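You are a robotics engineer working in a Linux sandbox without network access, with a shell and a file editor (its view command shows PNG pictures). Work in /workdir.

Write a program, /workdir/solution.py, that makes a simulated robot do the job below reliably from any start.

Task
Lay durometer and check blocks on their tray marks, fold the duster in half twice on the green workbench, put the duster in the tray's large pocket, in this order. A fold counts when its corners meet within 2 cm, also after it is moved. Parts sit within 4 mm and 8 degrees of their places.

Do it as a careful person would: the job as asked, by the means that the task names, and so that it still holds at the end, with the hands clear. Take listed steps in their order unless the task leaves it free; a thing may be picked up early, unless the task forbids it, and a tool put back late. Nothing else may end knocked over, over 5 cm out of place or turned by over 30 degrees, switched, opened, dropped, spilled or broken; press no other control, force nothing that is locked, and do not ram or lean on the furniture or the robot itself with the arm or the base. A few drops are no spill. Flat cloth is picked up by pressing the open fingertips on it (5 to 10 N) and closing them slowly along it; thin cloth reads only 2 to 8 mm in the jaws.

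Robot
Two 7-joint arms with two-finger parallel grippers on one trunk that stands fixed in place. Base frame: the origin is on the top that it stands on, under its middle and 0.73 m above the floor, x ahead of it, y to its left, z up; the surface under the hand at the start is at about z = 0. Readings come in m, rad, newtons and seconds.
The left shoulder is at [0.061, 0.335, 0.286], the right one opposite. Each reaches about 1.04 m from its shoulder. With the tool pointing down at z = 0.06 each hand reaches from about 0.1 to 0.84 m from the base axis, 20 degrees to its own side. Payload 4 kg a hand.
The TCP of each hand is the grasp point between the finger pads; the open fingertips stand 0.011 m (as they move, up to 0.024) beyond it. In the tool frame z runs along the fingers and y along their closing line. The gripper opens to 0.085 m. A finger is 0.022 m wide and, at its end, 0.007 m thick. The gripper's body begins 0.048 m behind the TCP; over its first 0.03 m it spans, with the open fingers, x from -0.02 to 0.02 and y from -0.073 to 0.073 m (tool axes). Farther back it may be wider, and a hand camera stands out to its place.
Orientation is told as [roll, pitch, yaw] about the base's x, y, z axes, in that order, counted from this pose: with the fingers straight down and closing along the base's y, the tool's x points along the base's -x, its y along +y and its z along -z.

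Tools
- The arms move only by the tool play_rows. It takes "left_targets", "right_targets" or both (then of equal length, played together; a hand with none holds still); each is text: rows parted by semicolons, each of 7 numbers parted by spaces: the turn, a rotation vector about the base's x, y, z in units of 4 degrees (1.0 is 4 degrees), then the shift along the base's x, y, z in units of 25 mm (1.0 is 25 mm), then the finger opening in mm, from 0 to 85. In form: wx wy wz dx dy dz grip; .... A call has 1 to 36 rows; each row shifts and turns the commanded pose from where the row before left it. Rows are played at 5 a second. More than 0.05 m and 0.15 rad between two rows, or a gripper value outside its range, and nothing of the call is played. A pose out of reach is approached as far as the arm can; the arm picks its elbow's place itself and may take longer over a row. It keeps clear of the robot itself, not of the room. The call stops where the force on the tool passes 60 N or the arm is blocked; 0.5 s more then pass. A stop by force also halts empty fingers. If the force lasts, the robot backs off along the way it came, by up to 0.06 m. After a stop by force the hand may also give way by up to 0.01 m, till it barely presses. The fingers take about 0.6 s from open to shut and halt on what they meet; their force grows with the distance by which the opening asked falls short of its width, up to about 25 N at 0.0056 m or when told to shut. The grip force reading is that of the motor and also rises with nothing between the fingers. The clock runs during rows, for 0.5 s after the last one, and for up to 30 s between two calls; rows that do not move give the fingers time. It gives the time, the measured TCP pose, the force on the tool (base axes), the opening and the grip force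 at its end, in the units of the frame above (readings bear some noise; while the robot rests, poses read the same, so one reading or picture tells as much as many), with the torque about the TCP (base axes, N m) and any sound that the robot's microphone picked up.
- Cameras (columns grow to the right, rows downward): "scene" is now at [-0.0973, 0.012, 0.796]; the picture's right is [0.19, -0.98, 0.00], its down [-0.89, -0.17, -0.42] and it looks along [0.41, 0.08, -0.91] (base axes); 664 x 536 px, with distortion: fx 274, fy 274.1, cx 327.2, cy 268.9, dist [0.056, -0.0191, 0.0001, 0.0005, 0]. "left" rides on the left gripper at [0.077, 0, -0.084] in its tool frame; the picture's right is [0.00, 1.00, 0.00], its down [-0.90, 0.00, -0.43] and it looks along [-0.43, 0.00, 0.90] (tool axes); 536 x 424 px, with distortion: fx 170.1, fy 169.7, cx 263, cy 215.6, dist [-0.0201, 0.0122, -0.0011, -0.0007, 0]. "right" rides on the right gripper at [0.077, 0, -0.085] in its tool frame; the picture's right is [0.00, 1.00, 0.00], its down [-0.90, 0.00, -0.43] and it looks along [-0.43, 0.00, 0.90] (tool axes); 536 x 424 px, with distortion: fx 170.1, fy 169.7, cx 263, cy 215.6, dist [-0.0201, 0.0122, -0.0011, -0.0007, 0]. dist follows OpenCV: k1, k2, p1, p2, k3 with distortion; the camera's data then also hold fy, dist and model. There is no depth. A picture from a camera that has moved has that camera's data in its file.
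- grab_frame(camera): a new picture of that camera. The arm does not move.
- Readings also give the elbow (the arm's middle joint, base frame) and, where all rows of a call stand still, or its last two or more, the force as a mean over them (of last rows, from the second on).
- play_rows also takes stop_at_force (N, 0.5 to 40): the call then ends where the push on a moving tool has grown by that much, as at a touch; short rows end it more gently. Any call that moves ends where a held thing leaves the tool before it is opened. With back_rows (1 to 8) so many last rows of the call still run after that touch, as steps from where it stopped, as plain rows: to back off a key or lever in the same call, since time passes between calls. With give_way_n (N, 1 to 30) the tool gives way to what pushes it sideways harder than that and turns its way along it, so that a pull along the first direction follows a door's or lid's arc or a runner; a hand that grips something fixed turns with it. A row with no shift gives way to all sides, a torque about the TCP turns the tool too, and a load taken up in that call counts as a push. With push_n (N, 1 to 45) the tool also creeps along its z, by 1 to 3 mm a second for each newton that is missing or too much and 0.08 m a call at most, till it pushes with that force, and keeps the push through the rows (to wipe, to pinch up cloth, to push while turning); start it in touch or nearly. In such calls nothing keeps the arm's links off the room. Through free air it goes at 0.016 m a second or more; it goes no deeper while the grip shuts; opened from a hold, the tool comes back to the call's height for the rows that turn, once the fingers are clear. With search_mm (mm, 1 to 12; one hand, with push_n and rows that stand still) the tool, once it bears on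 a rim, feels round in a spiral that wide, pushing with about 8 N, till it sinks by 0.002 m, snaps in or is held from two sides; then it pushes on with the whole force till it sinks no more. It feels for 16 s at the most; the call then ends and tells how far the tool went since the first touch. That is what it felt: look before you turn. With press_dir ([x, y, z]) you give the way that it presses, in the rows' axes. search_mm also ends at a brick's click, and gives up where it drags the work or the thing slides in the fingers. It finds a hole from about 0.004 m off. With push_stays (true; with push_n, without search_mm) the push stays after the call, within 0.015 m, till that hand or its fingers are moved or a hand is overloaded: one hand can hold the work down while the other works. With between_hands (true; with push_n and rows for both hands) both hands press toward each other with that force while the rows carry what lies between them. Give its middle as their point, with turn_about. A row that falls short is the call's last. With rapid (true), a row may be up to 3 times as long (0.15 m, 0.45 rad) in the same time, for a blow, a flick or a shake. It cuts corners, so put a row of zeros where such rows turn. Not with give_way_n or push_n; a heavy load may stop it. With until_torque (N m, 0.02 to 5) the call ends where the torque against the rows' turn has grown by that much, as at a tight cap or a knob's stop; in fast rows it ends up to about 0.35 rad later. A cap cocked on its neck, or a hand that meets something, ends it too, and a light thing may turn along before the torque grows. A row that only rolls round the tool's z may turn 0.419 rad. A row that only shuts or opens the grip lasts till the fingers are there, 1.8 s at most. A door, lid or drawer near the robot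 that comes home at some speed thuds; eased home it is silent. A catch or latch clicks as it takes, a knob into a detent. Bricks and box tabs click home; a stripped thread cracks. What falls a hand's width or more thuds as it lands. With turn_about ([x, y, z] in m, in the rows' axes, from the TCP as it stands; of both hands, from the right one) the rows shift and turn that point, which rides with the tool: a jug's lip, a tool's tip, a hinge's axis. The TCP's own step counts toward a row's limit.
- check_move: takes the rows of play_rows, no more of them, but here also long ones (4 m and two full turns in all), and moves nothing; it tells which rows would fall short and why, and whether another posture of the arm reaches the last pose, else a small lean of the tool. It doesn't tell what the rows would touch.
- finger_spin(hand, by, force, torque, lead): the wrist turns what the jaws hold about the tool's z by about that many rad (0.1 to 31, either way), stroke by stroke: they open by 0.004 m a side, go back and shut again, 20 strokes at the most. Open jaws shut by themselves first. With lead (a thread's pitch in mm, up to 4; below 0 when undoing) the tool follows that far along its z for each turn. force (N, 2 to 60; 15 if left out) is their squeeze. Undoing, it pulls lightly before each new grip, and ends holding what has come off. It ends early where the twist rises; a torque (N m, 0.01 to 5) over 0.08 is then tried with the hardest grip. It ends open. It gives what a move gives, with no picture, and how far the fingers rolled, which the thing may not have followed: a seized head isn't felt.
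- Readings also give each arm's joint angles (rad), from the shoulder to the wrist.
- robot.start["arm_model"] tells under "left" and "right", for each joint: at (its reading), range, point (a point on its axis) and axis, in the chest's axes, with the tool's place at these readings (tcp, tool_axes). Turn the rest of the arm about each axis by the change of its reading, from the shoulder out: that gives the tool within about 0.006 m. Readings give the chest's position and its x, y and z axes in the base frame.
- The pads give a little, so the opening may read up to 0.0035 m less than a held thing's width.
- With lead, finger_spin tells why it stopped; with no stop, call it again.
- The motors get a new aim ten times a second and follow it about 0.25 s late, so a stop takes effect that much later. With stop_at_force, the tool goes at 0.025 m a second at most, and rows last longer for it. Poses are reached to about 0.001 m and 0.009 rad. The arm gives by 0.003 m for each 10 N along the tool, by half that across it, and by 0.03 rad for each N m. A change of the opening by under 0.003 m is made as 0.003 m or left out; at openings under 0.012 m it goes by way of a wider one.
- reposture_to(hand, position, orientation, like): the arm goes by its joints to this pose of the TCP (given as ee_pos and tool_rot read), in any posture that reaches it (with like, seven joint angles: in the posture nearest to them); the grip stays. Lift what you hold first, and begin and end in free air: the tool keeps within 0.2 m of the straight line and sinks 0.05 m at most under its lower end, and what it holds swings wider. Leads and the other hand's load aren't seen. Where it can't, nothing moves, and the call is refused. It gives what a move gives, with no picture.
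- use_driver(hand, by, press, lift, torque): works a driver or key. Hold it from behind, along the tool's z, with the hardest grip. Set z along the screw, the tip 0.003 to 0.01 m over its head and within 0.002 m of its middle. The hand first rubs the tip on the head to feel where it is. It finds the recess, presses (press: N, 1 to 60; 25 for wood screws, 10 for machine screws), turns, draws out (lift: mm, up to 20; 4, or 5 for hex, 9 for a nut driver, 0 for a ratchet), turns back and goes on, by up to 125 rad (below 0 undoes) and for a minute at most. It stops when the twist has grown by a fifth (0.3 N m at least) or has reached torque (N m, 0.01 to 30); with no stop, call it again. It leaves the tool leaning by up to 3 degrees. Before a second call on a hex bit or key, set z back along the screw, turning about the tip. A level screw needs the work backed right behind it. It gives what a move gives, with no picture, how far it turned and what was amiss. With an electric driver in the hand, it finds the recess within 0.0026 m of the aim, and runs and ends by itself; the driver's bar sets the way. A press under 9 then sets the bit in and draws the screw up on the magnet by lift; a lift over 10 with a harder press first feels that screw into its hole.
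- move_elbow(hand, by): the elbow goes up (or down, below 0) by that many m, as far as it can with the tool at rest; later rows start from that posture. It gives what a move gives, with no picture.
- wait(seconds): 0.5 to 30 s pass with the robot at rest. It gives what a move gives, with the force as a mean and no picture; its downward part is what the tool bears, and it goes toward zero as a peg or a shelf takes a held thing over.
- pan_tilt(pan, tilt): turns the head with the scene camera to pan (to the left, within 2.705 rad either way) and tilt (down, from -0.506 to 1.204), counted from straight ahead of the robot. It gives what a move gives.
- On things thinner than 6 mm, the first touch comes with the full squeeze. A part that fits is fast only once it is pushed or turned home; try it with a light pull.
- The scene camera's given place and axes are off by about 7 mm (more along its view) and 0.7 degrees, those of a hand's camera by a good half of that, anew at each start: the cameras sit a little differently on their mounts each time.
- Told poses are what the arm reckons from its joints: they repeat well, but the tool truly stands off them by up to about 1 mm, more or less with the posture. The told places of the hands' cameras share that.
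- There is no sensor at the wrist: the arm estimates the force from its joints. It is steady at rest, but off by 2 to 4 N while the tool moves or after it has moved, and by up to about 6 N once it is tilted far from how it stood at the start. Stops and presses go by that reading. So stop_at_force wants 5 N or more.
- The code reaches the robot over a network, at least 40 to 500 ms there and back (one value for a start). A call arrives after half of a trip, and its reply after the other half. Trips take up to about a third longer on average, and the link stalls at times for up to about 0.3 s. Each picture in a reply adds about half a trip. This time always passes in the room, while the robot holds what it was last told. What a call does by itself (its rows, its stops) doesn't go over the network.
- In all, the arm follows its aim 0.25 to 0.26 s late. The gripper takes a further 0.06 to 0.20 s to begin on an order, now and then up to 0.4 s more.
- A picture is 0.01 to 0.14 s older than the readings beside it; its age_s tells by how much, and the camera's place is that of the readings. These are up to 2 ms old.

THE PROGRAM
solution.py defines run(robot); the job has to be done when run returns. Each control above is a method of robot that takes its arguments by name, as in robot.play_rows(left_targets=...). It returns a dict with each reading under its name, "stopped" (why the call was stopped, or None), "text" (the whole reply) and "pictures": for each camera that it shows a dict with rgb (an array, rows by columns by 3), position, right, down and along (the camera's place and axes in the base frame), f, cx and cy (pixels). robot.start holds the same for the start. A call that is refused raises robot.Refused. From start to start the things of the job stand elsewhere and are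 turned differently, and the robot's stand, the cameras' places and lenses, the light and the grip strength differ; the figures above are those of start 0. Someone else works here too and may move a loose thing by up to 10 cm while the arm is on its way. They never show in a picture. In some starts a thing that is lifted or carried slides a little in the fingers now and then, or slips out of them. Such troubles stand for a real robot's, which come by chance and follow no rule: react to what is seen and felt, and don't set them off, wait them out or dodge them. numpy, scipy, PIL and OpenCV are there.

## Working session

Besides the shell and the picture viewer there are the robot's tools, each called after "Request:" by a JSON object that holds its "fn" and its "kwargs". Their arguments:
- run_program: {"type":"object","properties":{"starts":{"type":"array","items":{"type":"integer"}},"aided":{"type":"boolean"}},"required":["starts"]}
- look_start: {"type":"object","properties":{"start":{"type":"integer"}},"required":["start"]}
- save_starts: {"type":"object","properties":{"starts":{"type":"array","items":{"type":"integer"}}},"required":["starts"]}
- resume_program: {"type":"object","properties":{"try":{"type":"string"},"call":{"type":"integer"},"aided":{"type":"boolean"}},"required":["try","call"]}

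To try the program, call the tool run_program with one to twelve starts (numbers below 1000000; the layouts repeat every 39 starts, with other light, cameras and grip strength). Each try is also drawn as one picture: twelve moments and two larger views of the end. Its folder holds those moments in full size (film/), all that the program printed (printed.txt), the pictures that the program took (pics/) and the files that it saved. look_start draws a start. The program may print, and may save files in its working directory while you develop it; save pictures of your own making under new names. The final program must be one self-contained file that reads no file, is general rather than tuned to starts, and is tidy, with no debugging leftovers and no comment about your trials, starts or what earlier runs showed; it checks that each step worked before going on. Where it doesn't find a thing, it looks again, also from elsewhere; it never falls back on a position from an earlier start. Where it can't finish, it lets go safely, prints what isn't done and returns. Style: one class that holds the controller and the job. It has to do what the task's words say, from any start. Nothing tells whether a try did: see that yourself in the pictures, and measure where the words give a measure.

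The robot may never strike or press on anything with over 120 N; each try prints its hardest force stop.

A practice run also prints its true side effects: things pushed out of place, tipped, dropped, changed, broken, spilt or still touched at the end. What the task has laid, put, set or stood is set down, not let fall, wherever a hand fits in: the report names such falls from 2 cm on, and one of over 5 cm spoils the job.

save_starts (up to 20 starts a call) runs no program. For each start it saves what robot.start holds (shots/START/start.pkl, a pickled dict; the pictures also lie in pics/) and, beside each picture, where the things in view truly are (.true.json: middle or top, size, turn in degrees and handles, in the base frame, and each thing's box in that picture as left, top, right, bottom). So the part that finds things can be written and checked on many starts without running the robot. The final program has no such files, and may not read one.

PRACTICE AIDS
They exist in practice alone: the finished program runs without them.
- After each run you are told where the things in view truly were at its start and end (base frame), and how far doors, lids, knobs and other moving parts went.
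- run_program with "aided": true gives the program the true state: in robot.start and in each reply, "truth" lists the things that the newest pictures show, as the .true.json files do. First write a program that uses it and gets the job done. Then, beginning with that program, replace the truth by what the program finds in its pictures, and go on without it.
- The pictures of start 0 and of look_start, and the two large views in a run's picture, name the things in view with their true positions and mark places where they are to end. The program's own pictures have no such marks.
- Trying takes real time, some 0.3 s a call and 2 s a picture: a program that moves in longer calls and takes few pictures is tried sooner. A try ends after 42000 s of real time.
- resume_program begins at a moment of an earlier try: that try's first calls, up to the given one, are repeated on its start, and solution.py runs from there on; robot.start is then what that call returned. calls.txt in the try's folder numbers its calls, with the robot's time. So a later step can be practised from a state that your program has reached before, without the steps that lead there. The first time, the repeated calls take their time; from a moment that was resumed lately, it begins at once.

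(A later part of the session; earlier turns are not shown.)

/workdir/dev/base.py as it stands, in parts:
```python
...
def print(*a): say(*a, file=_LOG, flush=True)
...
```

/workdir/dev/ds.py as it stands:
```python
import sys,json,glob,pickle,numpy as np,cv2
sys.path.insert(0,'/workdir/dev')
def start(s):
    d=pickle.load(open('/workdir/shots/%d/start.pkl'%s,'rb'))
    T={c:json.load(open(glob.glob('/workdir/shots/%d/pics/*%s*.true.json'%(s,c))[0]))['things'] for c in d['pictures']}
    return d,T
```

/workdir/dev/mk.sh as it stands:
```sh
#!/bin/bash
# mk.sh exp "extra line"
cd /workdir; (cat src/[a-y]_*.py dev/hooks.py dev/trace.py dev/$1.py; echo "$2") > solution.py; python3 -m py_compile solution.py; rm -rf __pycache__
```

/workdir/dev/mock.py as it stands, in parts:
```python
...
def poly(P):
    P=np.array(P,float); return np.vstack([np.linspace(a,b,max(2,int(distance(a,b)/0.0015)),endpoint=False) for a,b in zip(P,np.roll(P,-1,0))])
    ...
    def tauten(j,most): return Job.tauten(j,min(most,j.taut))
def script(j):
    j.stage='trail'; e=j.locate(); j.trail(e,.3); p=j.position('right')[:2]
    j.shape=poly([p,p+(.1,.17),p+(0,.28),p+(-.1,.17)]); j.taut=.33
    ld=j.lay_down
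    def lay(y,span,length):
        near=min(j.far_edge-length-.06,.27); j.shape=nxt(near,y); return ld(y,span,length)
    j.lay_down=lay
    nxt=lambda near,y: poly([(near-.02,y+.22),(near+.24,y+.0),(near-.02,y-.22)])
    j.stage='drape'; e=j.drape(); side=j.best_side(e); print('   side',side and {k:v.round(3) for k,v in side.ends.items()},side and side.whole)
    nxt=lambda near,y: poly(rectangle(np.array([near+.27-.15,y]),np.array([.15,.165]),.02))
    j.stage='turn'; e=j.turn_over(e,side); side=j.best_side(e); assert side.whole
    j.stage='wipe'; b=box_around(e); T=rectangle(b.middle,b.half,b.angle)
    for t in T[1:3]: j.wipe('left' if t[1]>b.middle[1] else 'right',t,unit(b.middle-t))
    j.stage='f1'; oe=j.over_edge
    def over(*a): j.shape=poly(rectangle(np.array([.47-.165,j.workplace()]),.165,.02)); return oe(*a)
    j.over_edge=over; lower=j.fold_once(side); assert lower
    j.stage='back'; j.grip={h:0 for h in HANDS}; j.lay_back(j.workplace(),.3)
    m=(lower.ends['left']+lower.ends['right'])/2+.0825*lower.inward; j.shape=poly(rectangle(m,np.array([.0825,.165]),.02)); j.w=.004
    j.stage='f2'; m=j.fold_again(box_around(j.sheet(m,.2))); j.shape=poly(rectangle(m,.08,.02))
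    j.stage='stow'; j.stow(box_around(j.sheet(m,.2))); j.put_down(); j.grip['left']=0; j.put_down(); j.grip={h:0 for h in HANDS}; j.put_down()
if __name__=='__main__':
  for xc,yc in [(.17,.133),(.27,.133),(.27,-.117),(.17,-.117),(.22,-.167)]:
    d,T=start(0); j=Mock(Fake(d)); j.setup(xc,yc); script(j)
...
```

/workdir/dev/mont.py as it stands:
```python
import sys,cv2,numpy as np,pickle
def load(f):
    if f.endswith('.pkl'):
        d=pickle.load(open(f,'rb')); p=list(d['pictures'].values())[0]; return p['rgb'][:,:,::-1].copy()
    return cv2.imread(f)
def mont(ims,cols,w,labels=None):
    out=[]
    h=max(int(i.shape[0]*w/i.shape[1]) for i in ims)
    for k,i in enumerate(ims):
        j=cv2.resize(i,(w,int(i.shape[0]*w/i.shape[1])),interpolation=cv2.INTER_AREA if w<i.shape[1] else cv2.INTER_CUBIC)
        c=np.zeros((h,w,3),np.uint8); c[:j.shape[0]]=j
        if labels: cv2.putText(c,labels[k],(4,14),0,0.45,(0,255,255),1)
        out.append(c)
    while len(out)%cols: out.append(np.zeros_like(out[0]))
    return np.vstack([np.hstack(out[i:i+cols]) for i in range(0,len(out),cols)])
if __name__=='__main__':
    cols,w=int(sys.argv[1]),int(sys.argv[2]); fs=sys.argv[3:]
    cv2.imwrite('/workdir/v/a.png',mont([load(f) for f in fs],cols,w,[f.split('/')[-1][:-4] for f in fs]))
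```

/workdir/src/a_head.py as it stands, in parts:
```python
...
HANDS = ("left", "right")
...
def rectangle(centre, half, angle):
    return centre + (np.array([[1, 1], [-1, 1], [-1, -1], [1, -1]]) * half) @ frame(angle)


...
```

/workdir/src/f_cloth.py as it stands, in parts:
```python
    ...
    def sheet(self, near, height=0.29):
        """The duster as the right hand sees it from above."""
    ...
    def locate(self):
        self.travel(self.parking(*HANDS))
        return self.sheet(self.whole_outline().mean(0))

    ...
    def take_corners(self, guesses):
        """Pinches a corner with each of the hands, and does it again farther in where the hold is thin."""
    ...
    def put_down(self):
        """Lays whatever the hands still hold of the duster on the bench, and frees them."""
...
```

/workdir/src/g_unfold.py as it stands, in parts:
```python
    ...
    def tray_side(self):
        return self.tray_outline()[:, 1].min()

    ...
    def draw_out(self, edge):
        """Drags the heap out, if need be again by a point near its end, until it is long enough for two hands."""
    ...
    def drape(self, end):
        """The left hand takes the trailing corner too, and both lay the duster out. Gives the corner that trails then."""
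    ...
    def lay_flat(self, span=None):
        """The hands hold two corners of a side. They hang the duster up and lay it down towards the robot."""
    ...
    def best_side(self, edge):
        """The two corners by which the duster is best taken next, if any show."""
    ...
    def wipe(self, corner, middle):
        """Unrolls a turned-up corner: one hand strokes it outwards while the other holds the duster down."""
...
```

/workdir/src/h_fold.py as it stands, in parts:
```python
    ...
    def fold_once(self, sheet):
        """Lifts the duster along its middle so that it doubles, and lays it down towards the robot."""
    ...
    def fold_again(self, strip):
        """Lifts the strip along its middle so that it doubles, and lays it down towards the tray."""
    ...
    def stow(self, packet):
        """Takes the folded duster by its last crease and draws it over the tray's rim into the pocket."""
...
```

```bash
cd /workdir; cat src/e_parts.py
```

```text
    def survey(self):
        """Finds the bench, the tray, the duster and, roughly, the parts."""
        views = {camera: self.view(camera, picture, self.gains[camera]) for camera, picture in self.robot.start["pictures"].items()}
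        view = views.pop("scene")
        self.find_bench(view)
        self.find_far_edge(views.values())
        self.find_marks(view)
        self.find_heap(view)
        for name in SHAPES:
            for point in self.candidates(view, name)[:1]:
                self.places[name] = Place(point, 0.0, 0.0)

    def views(self, hand, points):
        """Pictures of the bench, from the head and then from the hand above each of the points."""
        yield self.look("scene")
        for point in points:
            yield self.look_at(hand, point, 0.24, ahead=0.03)
            yield self.look("scene")

    def find_marks(self, view):
        if not self.find_tray(view):
            points = [SHOULDER["left"][:2] + 0.4 * towards(angle) for angle in (-0.2, -0.8, 0.3)]
            if not any(self.find_tray(view) for view in self.views("left", points)):
                raise Setback("the tray was not found")

    # ----------------------------------------------------------------- parts

    def search(self, name):
        """Finds a part and measures it from close by."""
        points = [SHOULDER["right"][:2] + r * towards(angle) for r, angle in
                  ((0.25, -0.6), (0.4, 0.0), (0.3, 0.9), (0.58, 0.8), (0.42, -0.5))]
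        tried = []
        for view in self.views("right", points):
            self.find_heap(view)
            for point in self.candidates(view, name)[:2]:
                earlier = sum(distance(point, other) < 0.03 for other in tried)
                if earlier < 3:
                    tried.append(point)
                    hand = self.nearest_hand(point)
                    yaw = self.easy_yaw(hand, point) + 1.2 * (-1) ** earlier if earlier else None
                    place = self.measure(hand, name, Place(point, 0.0, self.support(point)), yaw)
                    if place:
                        return place
        raise Setback("it was not found")

    def nearest_hand(self, point):
        return "left" if self.radius("left", point) < 0.6 else "right"

    def support(self, point):
        return POCKET_FLOOR if outside(point, self.tray_outline()) < 0 else 0.0

    def measure(self, hand, name, place, yaw=None):
        """The part's place as seen from right above it, followed if it has moved."""
        for _ in range(3):
            self.sight = self.look_at(hand, place.point, place.base + 0.085, yaw)
            seen = self.part(self.sight, name, place.point, place.base)
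            if seen is None or outside(seen.point, self.bench) > 0:
                return None
            settled, place = distance(seen.point, place.point) < 0.025, seen
            self.places[name] = place
            if settled:
                return place
        return None

    def grasp_pose(self, name, place, grasp):
        """Where the TCP is when the fingers hold the part."""
        shape = SHAPES[name]
        tilt = grasp.pitch * normal(towards(grasp.yaw))
        height = (shape.grip_height if grasp.final else 0.004) + 0.011 * abs(math.sin(grasp.pitch))
        middle = at(place.point + shape.grip_along * towards(place.angle), place.base + height + 0.005)
        return middle - attitude(grasp.yaw, tilt)[:, 2] * (tip_depth(1000 * shape.width) - 0.005), tilt

    def grasps(self, name, place):
        """The ways to take the part, best first. A final one lets the left hand lay it on its mark."""
        shape = SHAPES[name]
        plan = plan_view(self.sight, place.point, 0.06, place.base + 0.015, 0.001)
        things = coloured(plan, "orange", *(BLOCKS if name == "durometer" else ("teal", *set(BLOCKS) - {name})))
        middle, options = place.point + shape.grip_along * towards(place.angle), []
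        for hand in HANDS:
            for quarter in range(0, 4, 2 if name == "durometer" else 1):
                yaw = self.yaw_for(hand, middle, place.angle + quarter * PI / 2, 2 * PI)
                local = np.abs((plan.grid - middle) @ frame(yaw).T)
                crowded = things[(local[..., 0] < 0.014) & (np.abs(local[..., 1] - shape.width / 2 - 0.011) < 0.008)].mean()
                axis = normal(towards(yaw))
                tilt = max((self.lean(hand, at(middle, z), axis) for z in (0.03, 0.09)), key=np.linalg.norm)
                pitch = tilt @ axis
                final = hand == "left" and pitch == 0 and quarter % 2 == 0
                cost = 2 * abs(pitch) + (0.4 * quarter if final else 1.0) + 6 * crowded
                cost += 100 * self.strain(hand, at(middle, 0.03), tilt) + 0.05 * abs(yaw - self.pose(hand)[3])
                cost += 3 * max(0.0, abs(yaw - self.easy_yaw(hand, middle)) - 2.2)
                cost += 3 * (distance(middle, SHOULDER[HANDS[hand == "left"]]) < 0.22)
                options.append((cost, Grasp(hand, yaw, pitch, final)))
        return [grasp for _, grasp in sorted(options)]

    def pick(self, name, place, choice):
        """Takes the part and lifts it a little."""
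        for _ in range(3):
            grasp = self.grasps(name, place)[choice]
            hand, before = grasp.hand, place
            place = self.measure(hand, name, place, grasp.yaw)
            if place is None:
                raise Setback("it was lost from sight")
            change = wrap(place.angle - before.angle)
            if distance(place.point, before.point) < 0.012 and abs(change) < 0.2:
                break
        else:
            raise Setback("it does not lie still")
        grasp = grasp._replace(yaw=grasp.yaw + change)
        shape = SHAPES[name]
        goal, tilt = self.grasp_pose(name, place, grasp)
        if not self.move({hand: [way(goal + 0.05 * UP, grasp.yaw, 1000 * shape.width + 16, tilt), way(goal + 0.024 * UP, tilt=tilt)]}):
            raise Setback("the hand does not get to it")
        if not self.move({hand: way(goal, tilt=tilt)}, stop_at_force=12):
            raise Setback("the fingers met something")
        self.move({hand: way(grip=0)})
        pose = self.pose(hand)
        offset = np.array([(place.point - pose[:2]) @ towards(pose[3]), place.base - pose[2]])
        hold = Hold(hand, name, grasp.pitch, offset, wrap(round((place.angle - grasp.yaw) / (PI / 2)) * PI / 2))
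        self.check_hold(hold)
        self.hold = hold
        self.move({hand: way(pose[:3] + 0.03 * UP, tilt=tilt)}, step=0.02)
        self.check_hold(hold)
        return hold, grasp.final

    def holds(self, hold):
        return abs(self.width(hold.hand) - SHAPES[hold.name].width) < 0.004

    def check_hold(self, hold):
        if not self.holds(hold):
            raise Setback("it is not in the fingers")

    def held_at(self, hold, point, base, yaw):
        """The waypoint that brings the held part's underside to this point and height."""
        return way(at(point - hold.offset[0] * towards(yaw), base - hold.offset[1]), yaw, None, hold.pitch * normal(towards(yaw)))

    def route(self, hand, start, goal, margin):
        """The corners of a short way that does not lead over the duster, and the way's cost."""
        vias = np.stack(np.meshgrid(np.arange(0.14, 0.6, 0.03), np.arange(-0.5, 0.5, 0.03)), -1).reshape(-1, 2)
        vias = np.vstack([(start + goal) / 2, vias[outside(vias, self.bench) < -0.04]])
        parts = np.linspace(0, 1, 12)[:, None, None]
        points = np.concatenate([start + parts * (vias - start), vias + parts * (goal - vias)])
        radii = self.radius(hand, points)
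        inner, outer = min(0.28, *self.radius(hand, [start, goal])), max(0.66, *self.radius(hand, [start, goal]))
        barred = (radii < inner - 0.005) | (radii > outer + 0.005) | (distance(points, POSTS[0]) < 0.16)
        over = np.clip(margin - outside(points, self.heap), 0, None).max(0) if self.heap is not None else 0 * vias[:, 0]
        costs = distance(start, vias) + distance(vias, goal) + 10 * barred.any(0) + 10 * np.minimum(over, 0.06)
        best = np.argmin(costs)
        return vias[best], over[best] > 0.01, costs[best]

    def carry(self, hold, goal, yaw):
        """Carries the held part low over the bench."""
        hand, now = hold.hand, self.pose(hold.hand)
        start = now[:2] + hold.offset[0] * towards(now[3])
        via, over_heap, _ = self.route(hand, start, goal, SHAPES[hold.name].radius + 0.015)
        share = distance(start, via) / max(distance(start, via) + distance(via, goal), 1e-6)
        middle = self.easy_yaw(hand, via) + (1 - share) * self.twist(hand) + share * (yaw - self.easy_yaw(hand, goal))
        stations = [(start, now[3])] + self.line(hand, start, via, now[3], middle) + self.line(hand, via, goal, middle, yaw)
        path = []
        for point, turn in stations[:-1]:
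            position, _, _, tilt = self.held_at(hold, point, 0.085 if over_heap else CARRY, turn)
            path.append(way(position, turn, None, tilt if self.strain(hand, position, tilt) == 0 else None))
        arrived = self.move({hand: path + [self.held_at(hold, goal, CARRY, yaw)]}, step=0.04, hold=1)
        self.check_hold(hold)
        if not arrived:
            raise Setback("the hand did not get there")

    def free_spot(self, hold, for_hand):
        """A clear spot on the bench that both hands reach, and the yaw to set the part down with."""
        size, start = SHAPES[hold.name].radius, self.position(hold.hand)[:2]
        spots = np.stack(np.meshgrid(np.arange(0.16, 0.56, 0.03), np.arange(-0.33, 0.4, 0.03)), -1).reshape(-1, 2)
        room = [outside(spots, self.tray_outline()) - 0.03, -outside(spots, self.bench) - 0.025]
        room += [distance(spots, post) - 0.15 for post in POSTS]
        room += [distance(spots, place.point) - SHAPES[name].radius - 0.025 for name, place in self.places.items() if name != hold.name]
        room += [outside(spots, self.heap) - 0.025] if self.heap is not None else []
        costs = 30 * np.clip(size - np.min(room, axis=0), 0, None) + distance(spots, start)
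        for hand, reach in ((hold.hand, 0.63), (for_hand, 0.58)):
            costs += 20 * np.clip(np.abs(self.radius(hand, spots) - (reach + 0.3) / 2) - (reach - 0.3) / 2, 0, None)
        spot = min(spots[np.argsort(costs)[:25]], key=lambda spot: costs[distance(spots, spot).argmin()]
                   + self.route(hold.hand, start, spot, size + 0.015)[2] - distance(spot, start)
                   + self.route(for_hand, spot, self.in_tray(MARKS[hold.name]), size + 0.015)[2])

        def bother(yaw):
            position, _, _, tilt = self.held_at(hold, spot, 0.02, yaw)
            awkward = abs(wrap(yaw + hold.turn - self.easy_yaw(for_hand, spot)))
            return abs(yaw - self.pose(hold.hand)[3]) + 5 * max(0.0, awkward - 1.6) + 200 * self.strain(hold.hand, position, tilt)

        return spot, min(self.easy_yaw(hold.hand, spot) + np.linspace(-2.2, 2.2, 45), key=bother)

    def lower(self, hold, point, base, yaw):
        """Lowers the held part until it bears on something, and tells at what height that was."""
        self.move({hold.hand: self.held_at(hold, point, base + 0.014, yaw)}, hold=1)
        self.check_hold(hold)
        self.move({hold.hand: self.held_at(hold, point, base - 0.002, yaw)}, stop_at_force=8, step=0.003)
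        return self.position(hold.hand)[2] + hold.offset[1]

    def let_go(self, hand):
        pose, self.hold = self.pose(hand), None
        opening = min(85.0, max(20.0, 1000 * self.width(hand) + 11))
        self.move({hand: [way(grip=opening), way(pose[:3] + 0.05 * UP, tilt=pose[4:])]}, step=0.03)

    def hand_over(self, hold):
        """Sets the part down where the left hand can take it."""
        spot, yaw = self.free_spot(hold, "left")
        self.carry(hold, spot, yaw)
        self.lower(hold, spot, 0.0, yaw)
        self.let_go(hold.hand)
        self.places[hold.name] = Place(spot, yaw + hold.turn, 0.0)

    def insert(self, hold, feel):
        """Lays the held part into the recess of its mark."""
        hand, name = hold.hand, hold.name
        for _ in range(3):
            point = self.in_tray(MARKS[name])
            yaw = self.yaw_for(hand, point, self.tray.angle - hold.turn, 2 * PI)
            self.carry(hold, point + (CAMERA_OFFSET + hold.offset[0]) * towards(yaw), yaw)
            view = self.look(hand)
            mark = self.mark(view, name, point)
            if mark is None:
                self.find_marks(self.look("scene"))
                continue
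            self.note_mark(name, mark)
            if distance(mark.point, point) < 0.02:
                break
        else:
            raise Setback("its mark was not found")
        yaw += wrap(mark.angle - hold.turn - yaw)
        self.move({hand: self.held_at(hold, mark.point, CARRY, yaw)})
        base = self.lower(hold, mark.point, RECESS_FLOOR, yaw)
        if base > RECESS_FLOOR + 0.004 and feel:
            self.move({hand: way()}, push_n=10, search_mm=5)
            base = self.position(hand)[2] + hold.offset[1]
        if base > RECESS_FLOOR + 0.004:
            raise Setback("it does not go into its recess")
        self.let_go(hand)
        self.places[name] = mark

    def seated(self, name):
        """Whether the part lies on the floor of its recess."""
        mark = self.places[name]
        yaw = self.yaw_for("left", mark.point, mark.angle)
        place = self.measure("left", name, mark, yaw)
        return place is not None and distance(place.point, mark.point) < 0.003 and abs(wrap(place.angle - mark.angle)) < 0.1

    def lay(self, name):
        """Takes one part to its mark."""
        place, insertions, mishaps = None, 0, 0
        for _ in range(12):
            try:
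                place = place or self.search(name)
                handy = name == BLOCKS[-1] or name in BLOCKS and 0.3 < self.radius("right", place.point) < 0.56
                if handy and "right" not in self.calibrated and mishaps < 2:
                    self.calibrate("right", place.point, place.base + BLOCK.height)
                hold, final = self.pick(name, place, mishaps // 2 % 3)
                if not final:
                    self.hand_over(hold)
                    place, mishaps = self.places[name], 0
                    continue
                insertions += 1
                self.insert(hold, feel=insertions > 1)
                if self.seated(name):
                    return
                raise Setback("it does not sit in its recess")
            except Setback as setback:
                print("%s: %s" % (name, setback))
                mishaps += self.hold is None
                place = self.places[name] if self.recover() else None
        raise Setback("the %s is not on its mark" % name)

    def recover(self):
        """Frees the fingers. True if they held a part, which now stands on the bench."""
        hold = self.hold
        if hold and self.holds(hold):
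            try:
                self.hand_over(hold)
                return True
            except Setback:
                pose = self.pose(hold.hand)
                if self.holds(hold):
                    self.move({hold.hand: way(at(pose, -hold.offset[1]), tilt=pose[4:])}, stop_at_force=8)
        for hand in HANDS:
            if self.position(hand)[2] < 0.07 or self.grip[hand] == 0:
                self.let_go(hand)
        return False

    def lay_parts(self):
        for _ in range(3):
            self.calibrate("left", self.in_tray(MARKS["red"]), RECESS_FLOOR)
            if "left" in self.calibrated:
                break
            self.find_marks(self.look("left"))
        self.find_tray(self.look("left"))
        for name in SHAPES:
            self.lay(name)
```

```bash
cd /workdir; python3 - <<'EOF'
s=open('dev/mock.py').read()
a=s.index('def script(j):'); b=s.index("if __name__")
new='''def script(j):
    j.stage='trail'; e=j.locate(); p=np.array([.36,max(min(j.tray_side()+.02,.12)-.5,-.42)])
    j.shape=poly([p,p+(.1,.17),p+(0,.30),p+(-.1,.17)]); j.taut=.33
    end=j.draw_out(e.edge)
    oe=j.over_edge
    def over(y,span,length):
        j.shape=nxt(y,span); return oe(y,span,length)
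    j.over_edge=over
    nxt=lambda y,span: poly([(.22,y+.2),(.48,y+.02),(.28,y-.2)])
    j.stage='drape'; c=j.drape(end); j.take_corners({'right':c})
    near=min(j.far_edge-.32,.25)
    nxt=lambda y,span: poly(rectangle(np.array([near+.13,y]),np.array([.165,.165]),.02))
    j.stage='flat'; s=j.lay_flat(); side=j.best_side(s.edge); print('   side',side and {k:v.tip.round(3) for k,v in side.items()})
    j.stage='again'; j.take_corners(side); s=j.lay_flat(.25)
    j.stage='wipe'
    for c in s.corners: j.wipe(c,s.middle)
    j.stage='f1'; j.lopsided=lambda *a: 0.0; crease=min(j.far_edge-.21,.31)
    nxt=lambda y,span: poly(rectangle(np.array([crease+.0825,y]),np.array([.0825,.165]),.02))
    s=j.fold_once(s); j.w=.004
    j.stage='f2'; j.fold_again(s); j.shape=poly(rectangle(s.middle+(0,.035),.08,.02))
    j.stage='stow'; j.stow(j.sheet(s.middle,.15)); j.stage='end'; j.put_down(); j.grip['left']=0; j.put_down(); j.grip={h:0 for h in HANDS}; j.put_down()
'''
open('dev/mock.py','w').write(s[:a]+new+s[b:])
EOF
cat dev/lib.py; cd dev; python3 mock.py
```

```text
import sys,glob,json,os,pickle
import numpy as np,cv2
np.set_printoptions(precision=4,suppress=True,linewidth=200)
src=''.join(open(f).read() for f in sorted(glob.glob('/workdir/src/[a-y]_*.py')))
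exec(compile(src,'sol','exec'),globals())
sys.path.insert(0,'/workdir/dev')
from ds import start
from mont import mont
class Fake:
    def __init__(s,d): s.start=d
def job(s):
    d,T=start(s); return Job(Fake(d)),d,T
def loadpic(f):
    p=json.load(open(f[:-4]+'.json')); p['rgb']=cv2.imread(f)[:,:,::-1]; return p
def bgr(x): return (np.clip(x,0,1)[:,:,::-1]*255).astype(np.uint8)
def lookv(f):
    d=pickle.load(open('/workdir/runs/'+f,'rb')); j=Job.__new__(Job); j.mounts={d['camera']:d['mount']}; j.state=d['state']
    return j,j.view(d['camera'],d['picture'],d['gain']),d
   side {'left': array([0.482, 0.138]), 'right': array([ 0.488, -0.192])}
0.17 0.133 t 219.4
    trail l:0.00/1.5 r:0.20/1.9 | drape l:0.00/1.4 r:0.00/1.1 | flat l:0.00/1.6 r:0.12/1.7 | again l:0.00/1.6 r:0.12/1.7 | wipe l:0.20/1.2 r:0.40/2.1 | f1 l:0.00/0.8 r:0.00/1.2 | f2 l:0.00/2.0 r:0.00/1.3 | stow r:0.00/1.2 l:0.08/1.1 | end l:0.04/1.0 r:0.00/2.6
   side {'left': array([0.542, 0.138]), 'right': array([ 0.548, -0.192])}
0.27 0.133 t 221.2
    trail l:0.00/1.5 r:0.20/1.7 | drape l:0.18/1.4 r:0.02/1.0 | flat l:0.22/1.6 r:0.16/1.7 | again l:0.22/1.6 r:0.16/1.7 | wipe l:0.10/1.1 r:0.26/1.9 | f1 l:0.00/0.9 r:0.00/1.2 | f2 l:0.00/2.0 r:0.00/1.2 | stow r:0.00/1.2 l:0.00/1.0 | end l:0.00/1.2 r:0.00/2.6
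   side {'left': array([ 0.542, -0.017]), 'right': array([ 0.548, -0.347])}
0.27 -0.117 t 223.8
    trail l:0.00/1.5 r:0.10/1.5 | drape l:0.34/1.5 r:0.02/1.3 | flat l:0.42/1.5 r:0.22/2.0 | again l:0.42/1.4 r:0.22/2.0 | wipe l:0.00/1.3 r:0.40/1.4 | f1 l:0.16/0.7 r:0.06/1.2 | f2 l:0.00/1.8 r:0.00/0.9 | stow r:0.00/0.9 l:0.00/1.3 | end l:0.00/2.1 r:0.00/1.7
   side {'left': array([ 0.482, -0.017]), 'right': array([ 0.488, -0.347])}
0.17 -0.117 t 223.0
    trail l:0.00/1.5 r:0.10/1.5 | drape l:0.10/1.6 r:0.02/1.4 | flat l:0.18/1.6 r:0.44/2.0 | again l:0.18/1.3 r:0.44/2.0 | wipe l:0.00/1.4 r:0.60/1.5 | f1 l:0.00/0.6 r:0.08/1.2 | f2 l:0.00/1.8 r:0.00/1.0 | stow r:0.00/0.9 l:0.06/1.4 | end l:0.06/2.3 r:0.00/1.8
   side {'left': array([ 0.532, -0.067]), 'right': array([ 0.538, -0.397])}
0.22 -0.167 t 223.8
    trail l:0.00/1.5 r:0.08/1.5 | drape l:0.30/1.5 r:0.00/1.4 | flat l:0.38/1.5 r:0.26/2.1 | again l:0.38/1.3 r:0.26/2.1 | wipe l:0.00/1.4 r:0.36/1.2 | f1 l:0.12/0.6 r:0.04/1.4 | f2 l:0.14/1.7 r:0.00/0.8 | stow r:0.00/0.7 l:0.00/1.3 | end l:0.04/2.4 r:0.00/1.4
```

```bash
cd /workdir; dev/mk.sh u2 "PARTS, LIMIT = False, 300
def variant(k):
    global HANG_TURN, RELEASE
    i = sorted(MOUNTS).index(k); HANG_TURN = (.25, .5)[i % 2]; RELEASE = (.025, .014)[i // 2 % 2]
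    return 'HT %s REL %s' % (HANG_TURN, RELEASE)"; cp -r src dev/src_044
```

```text
(no output)
```

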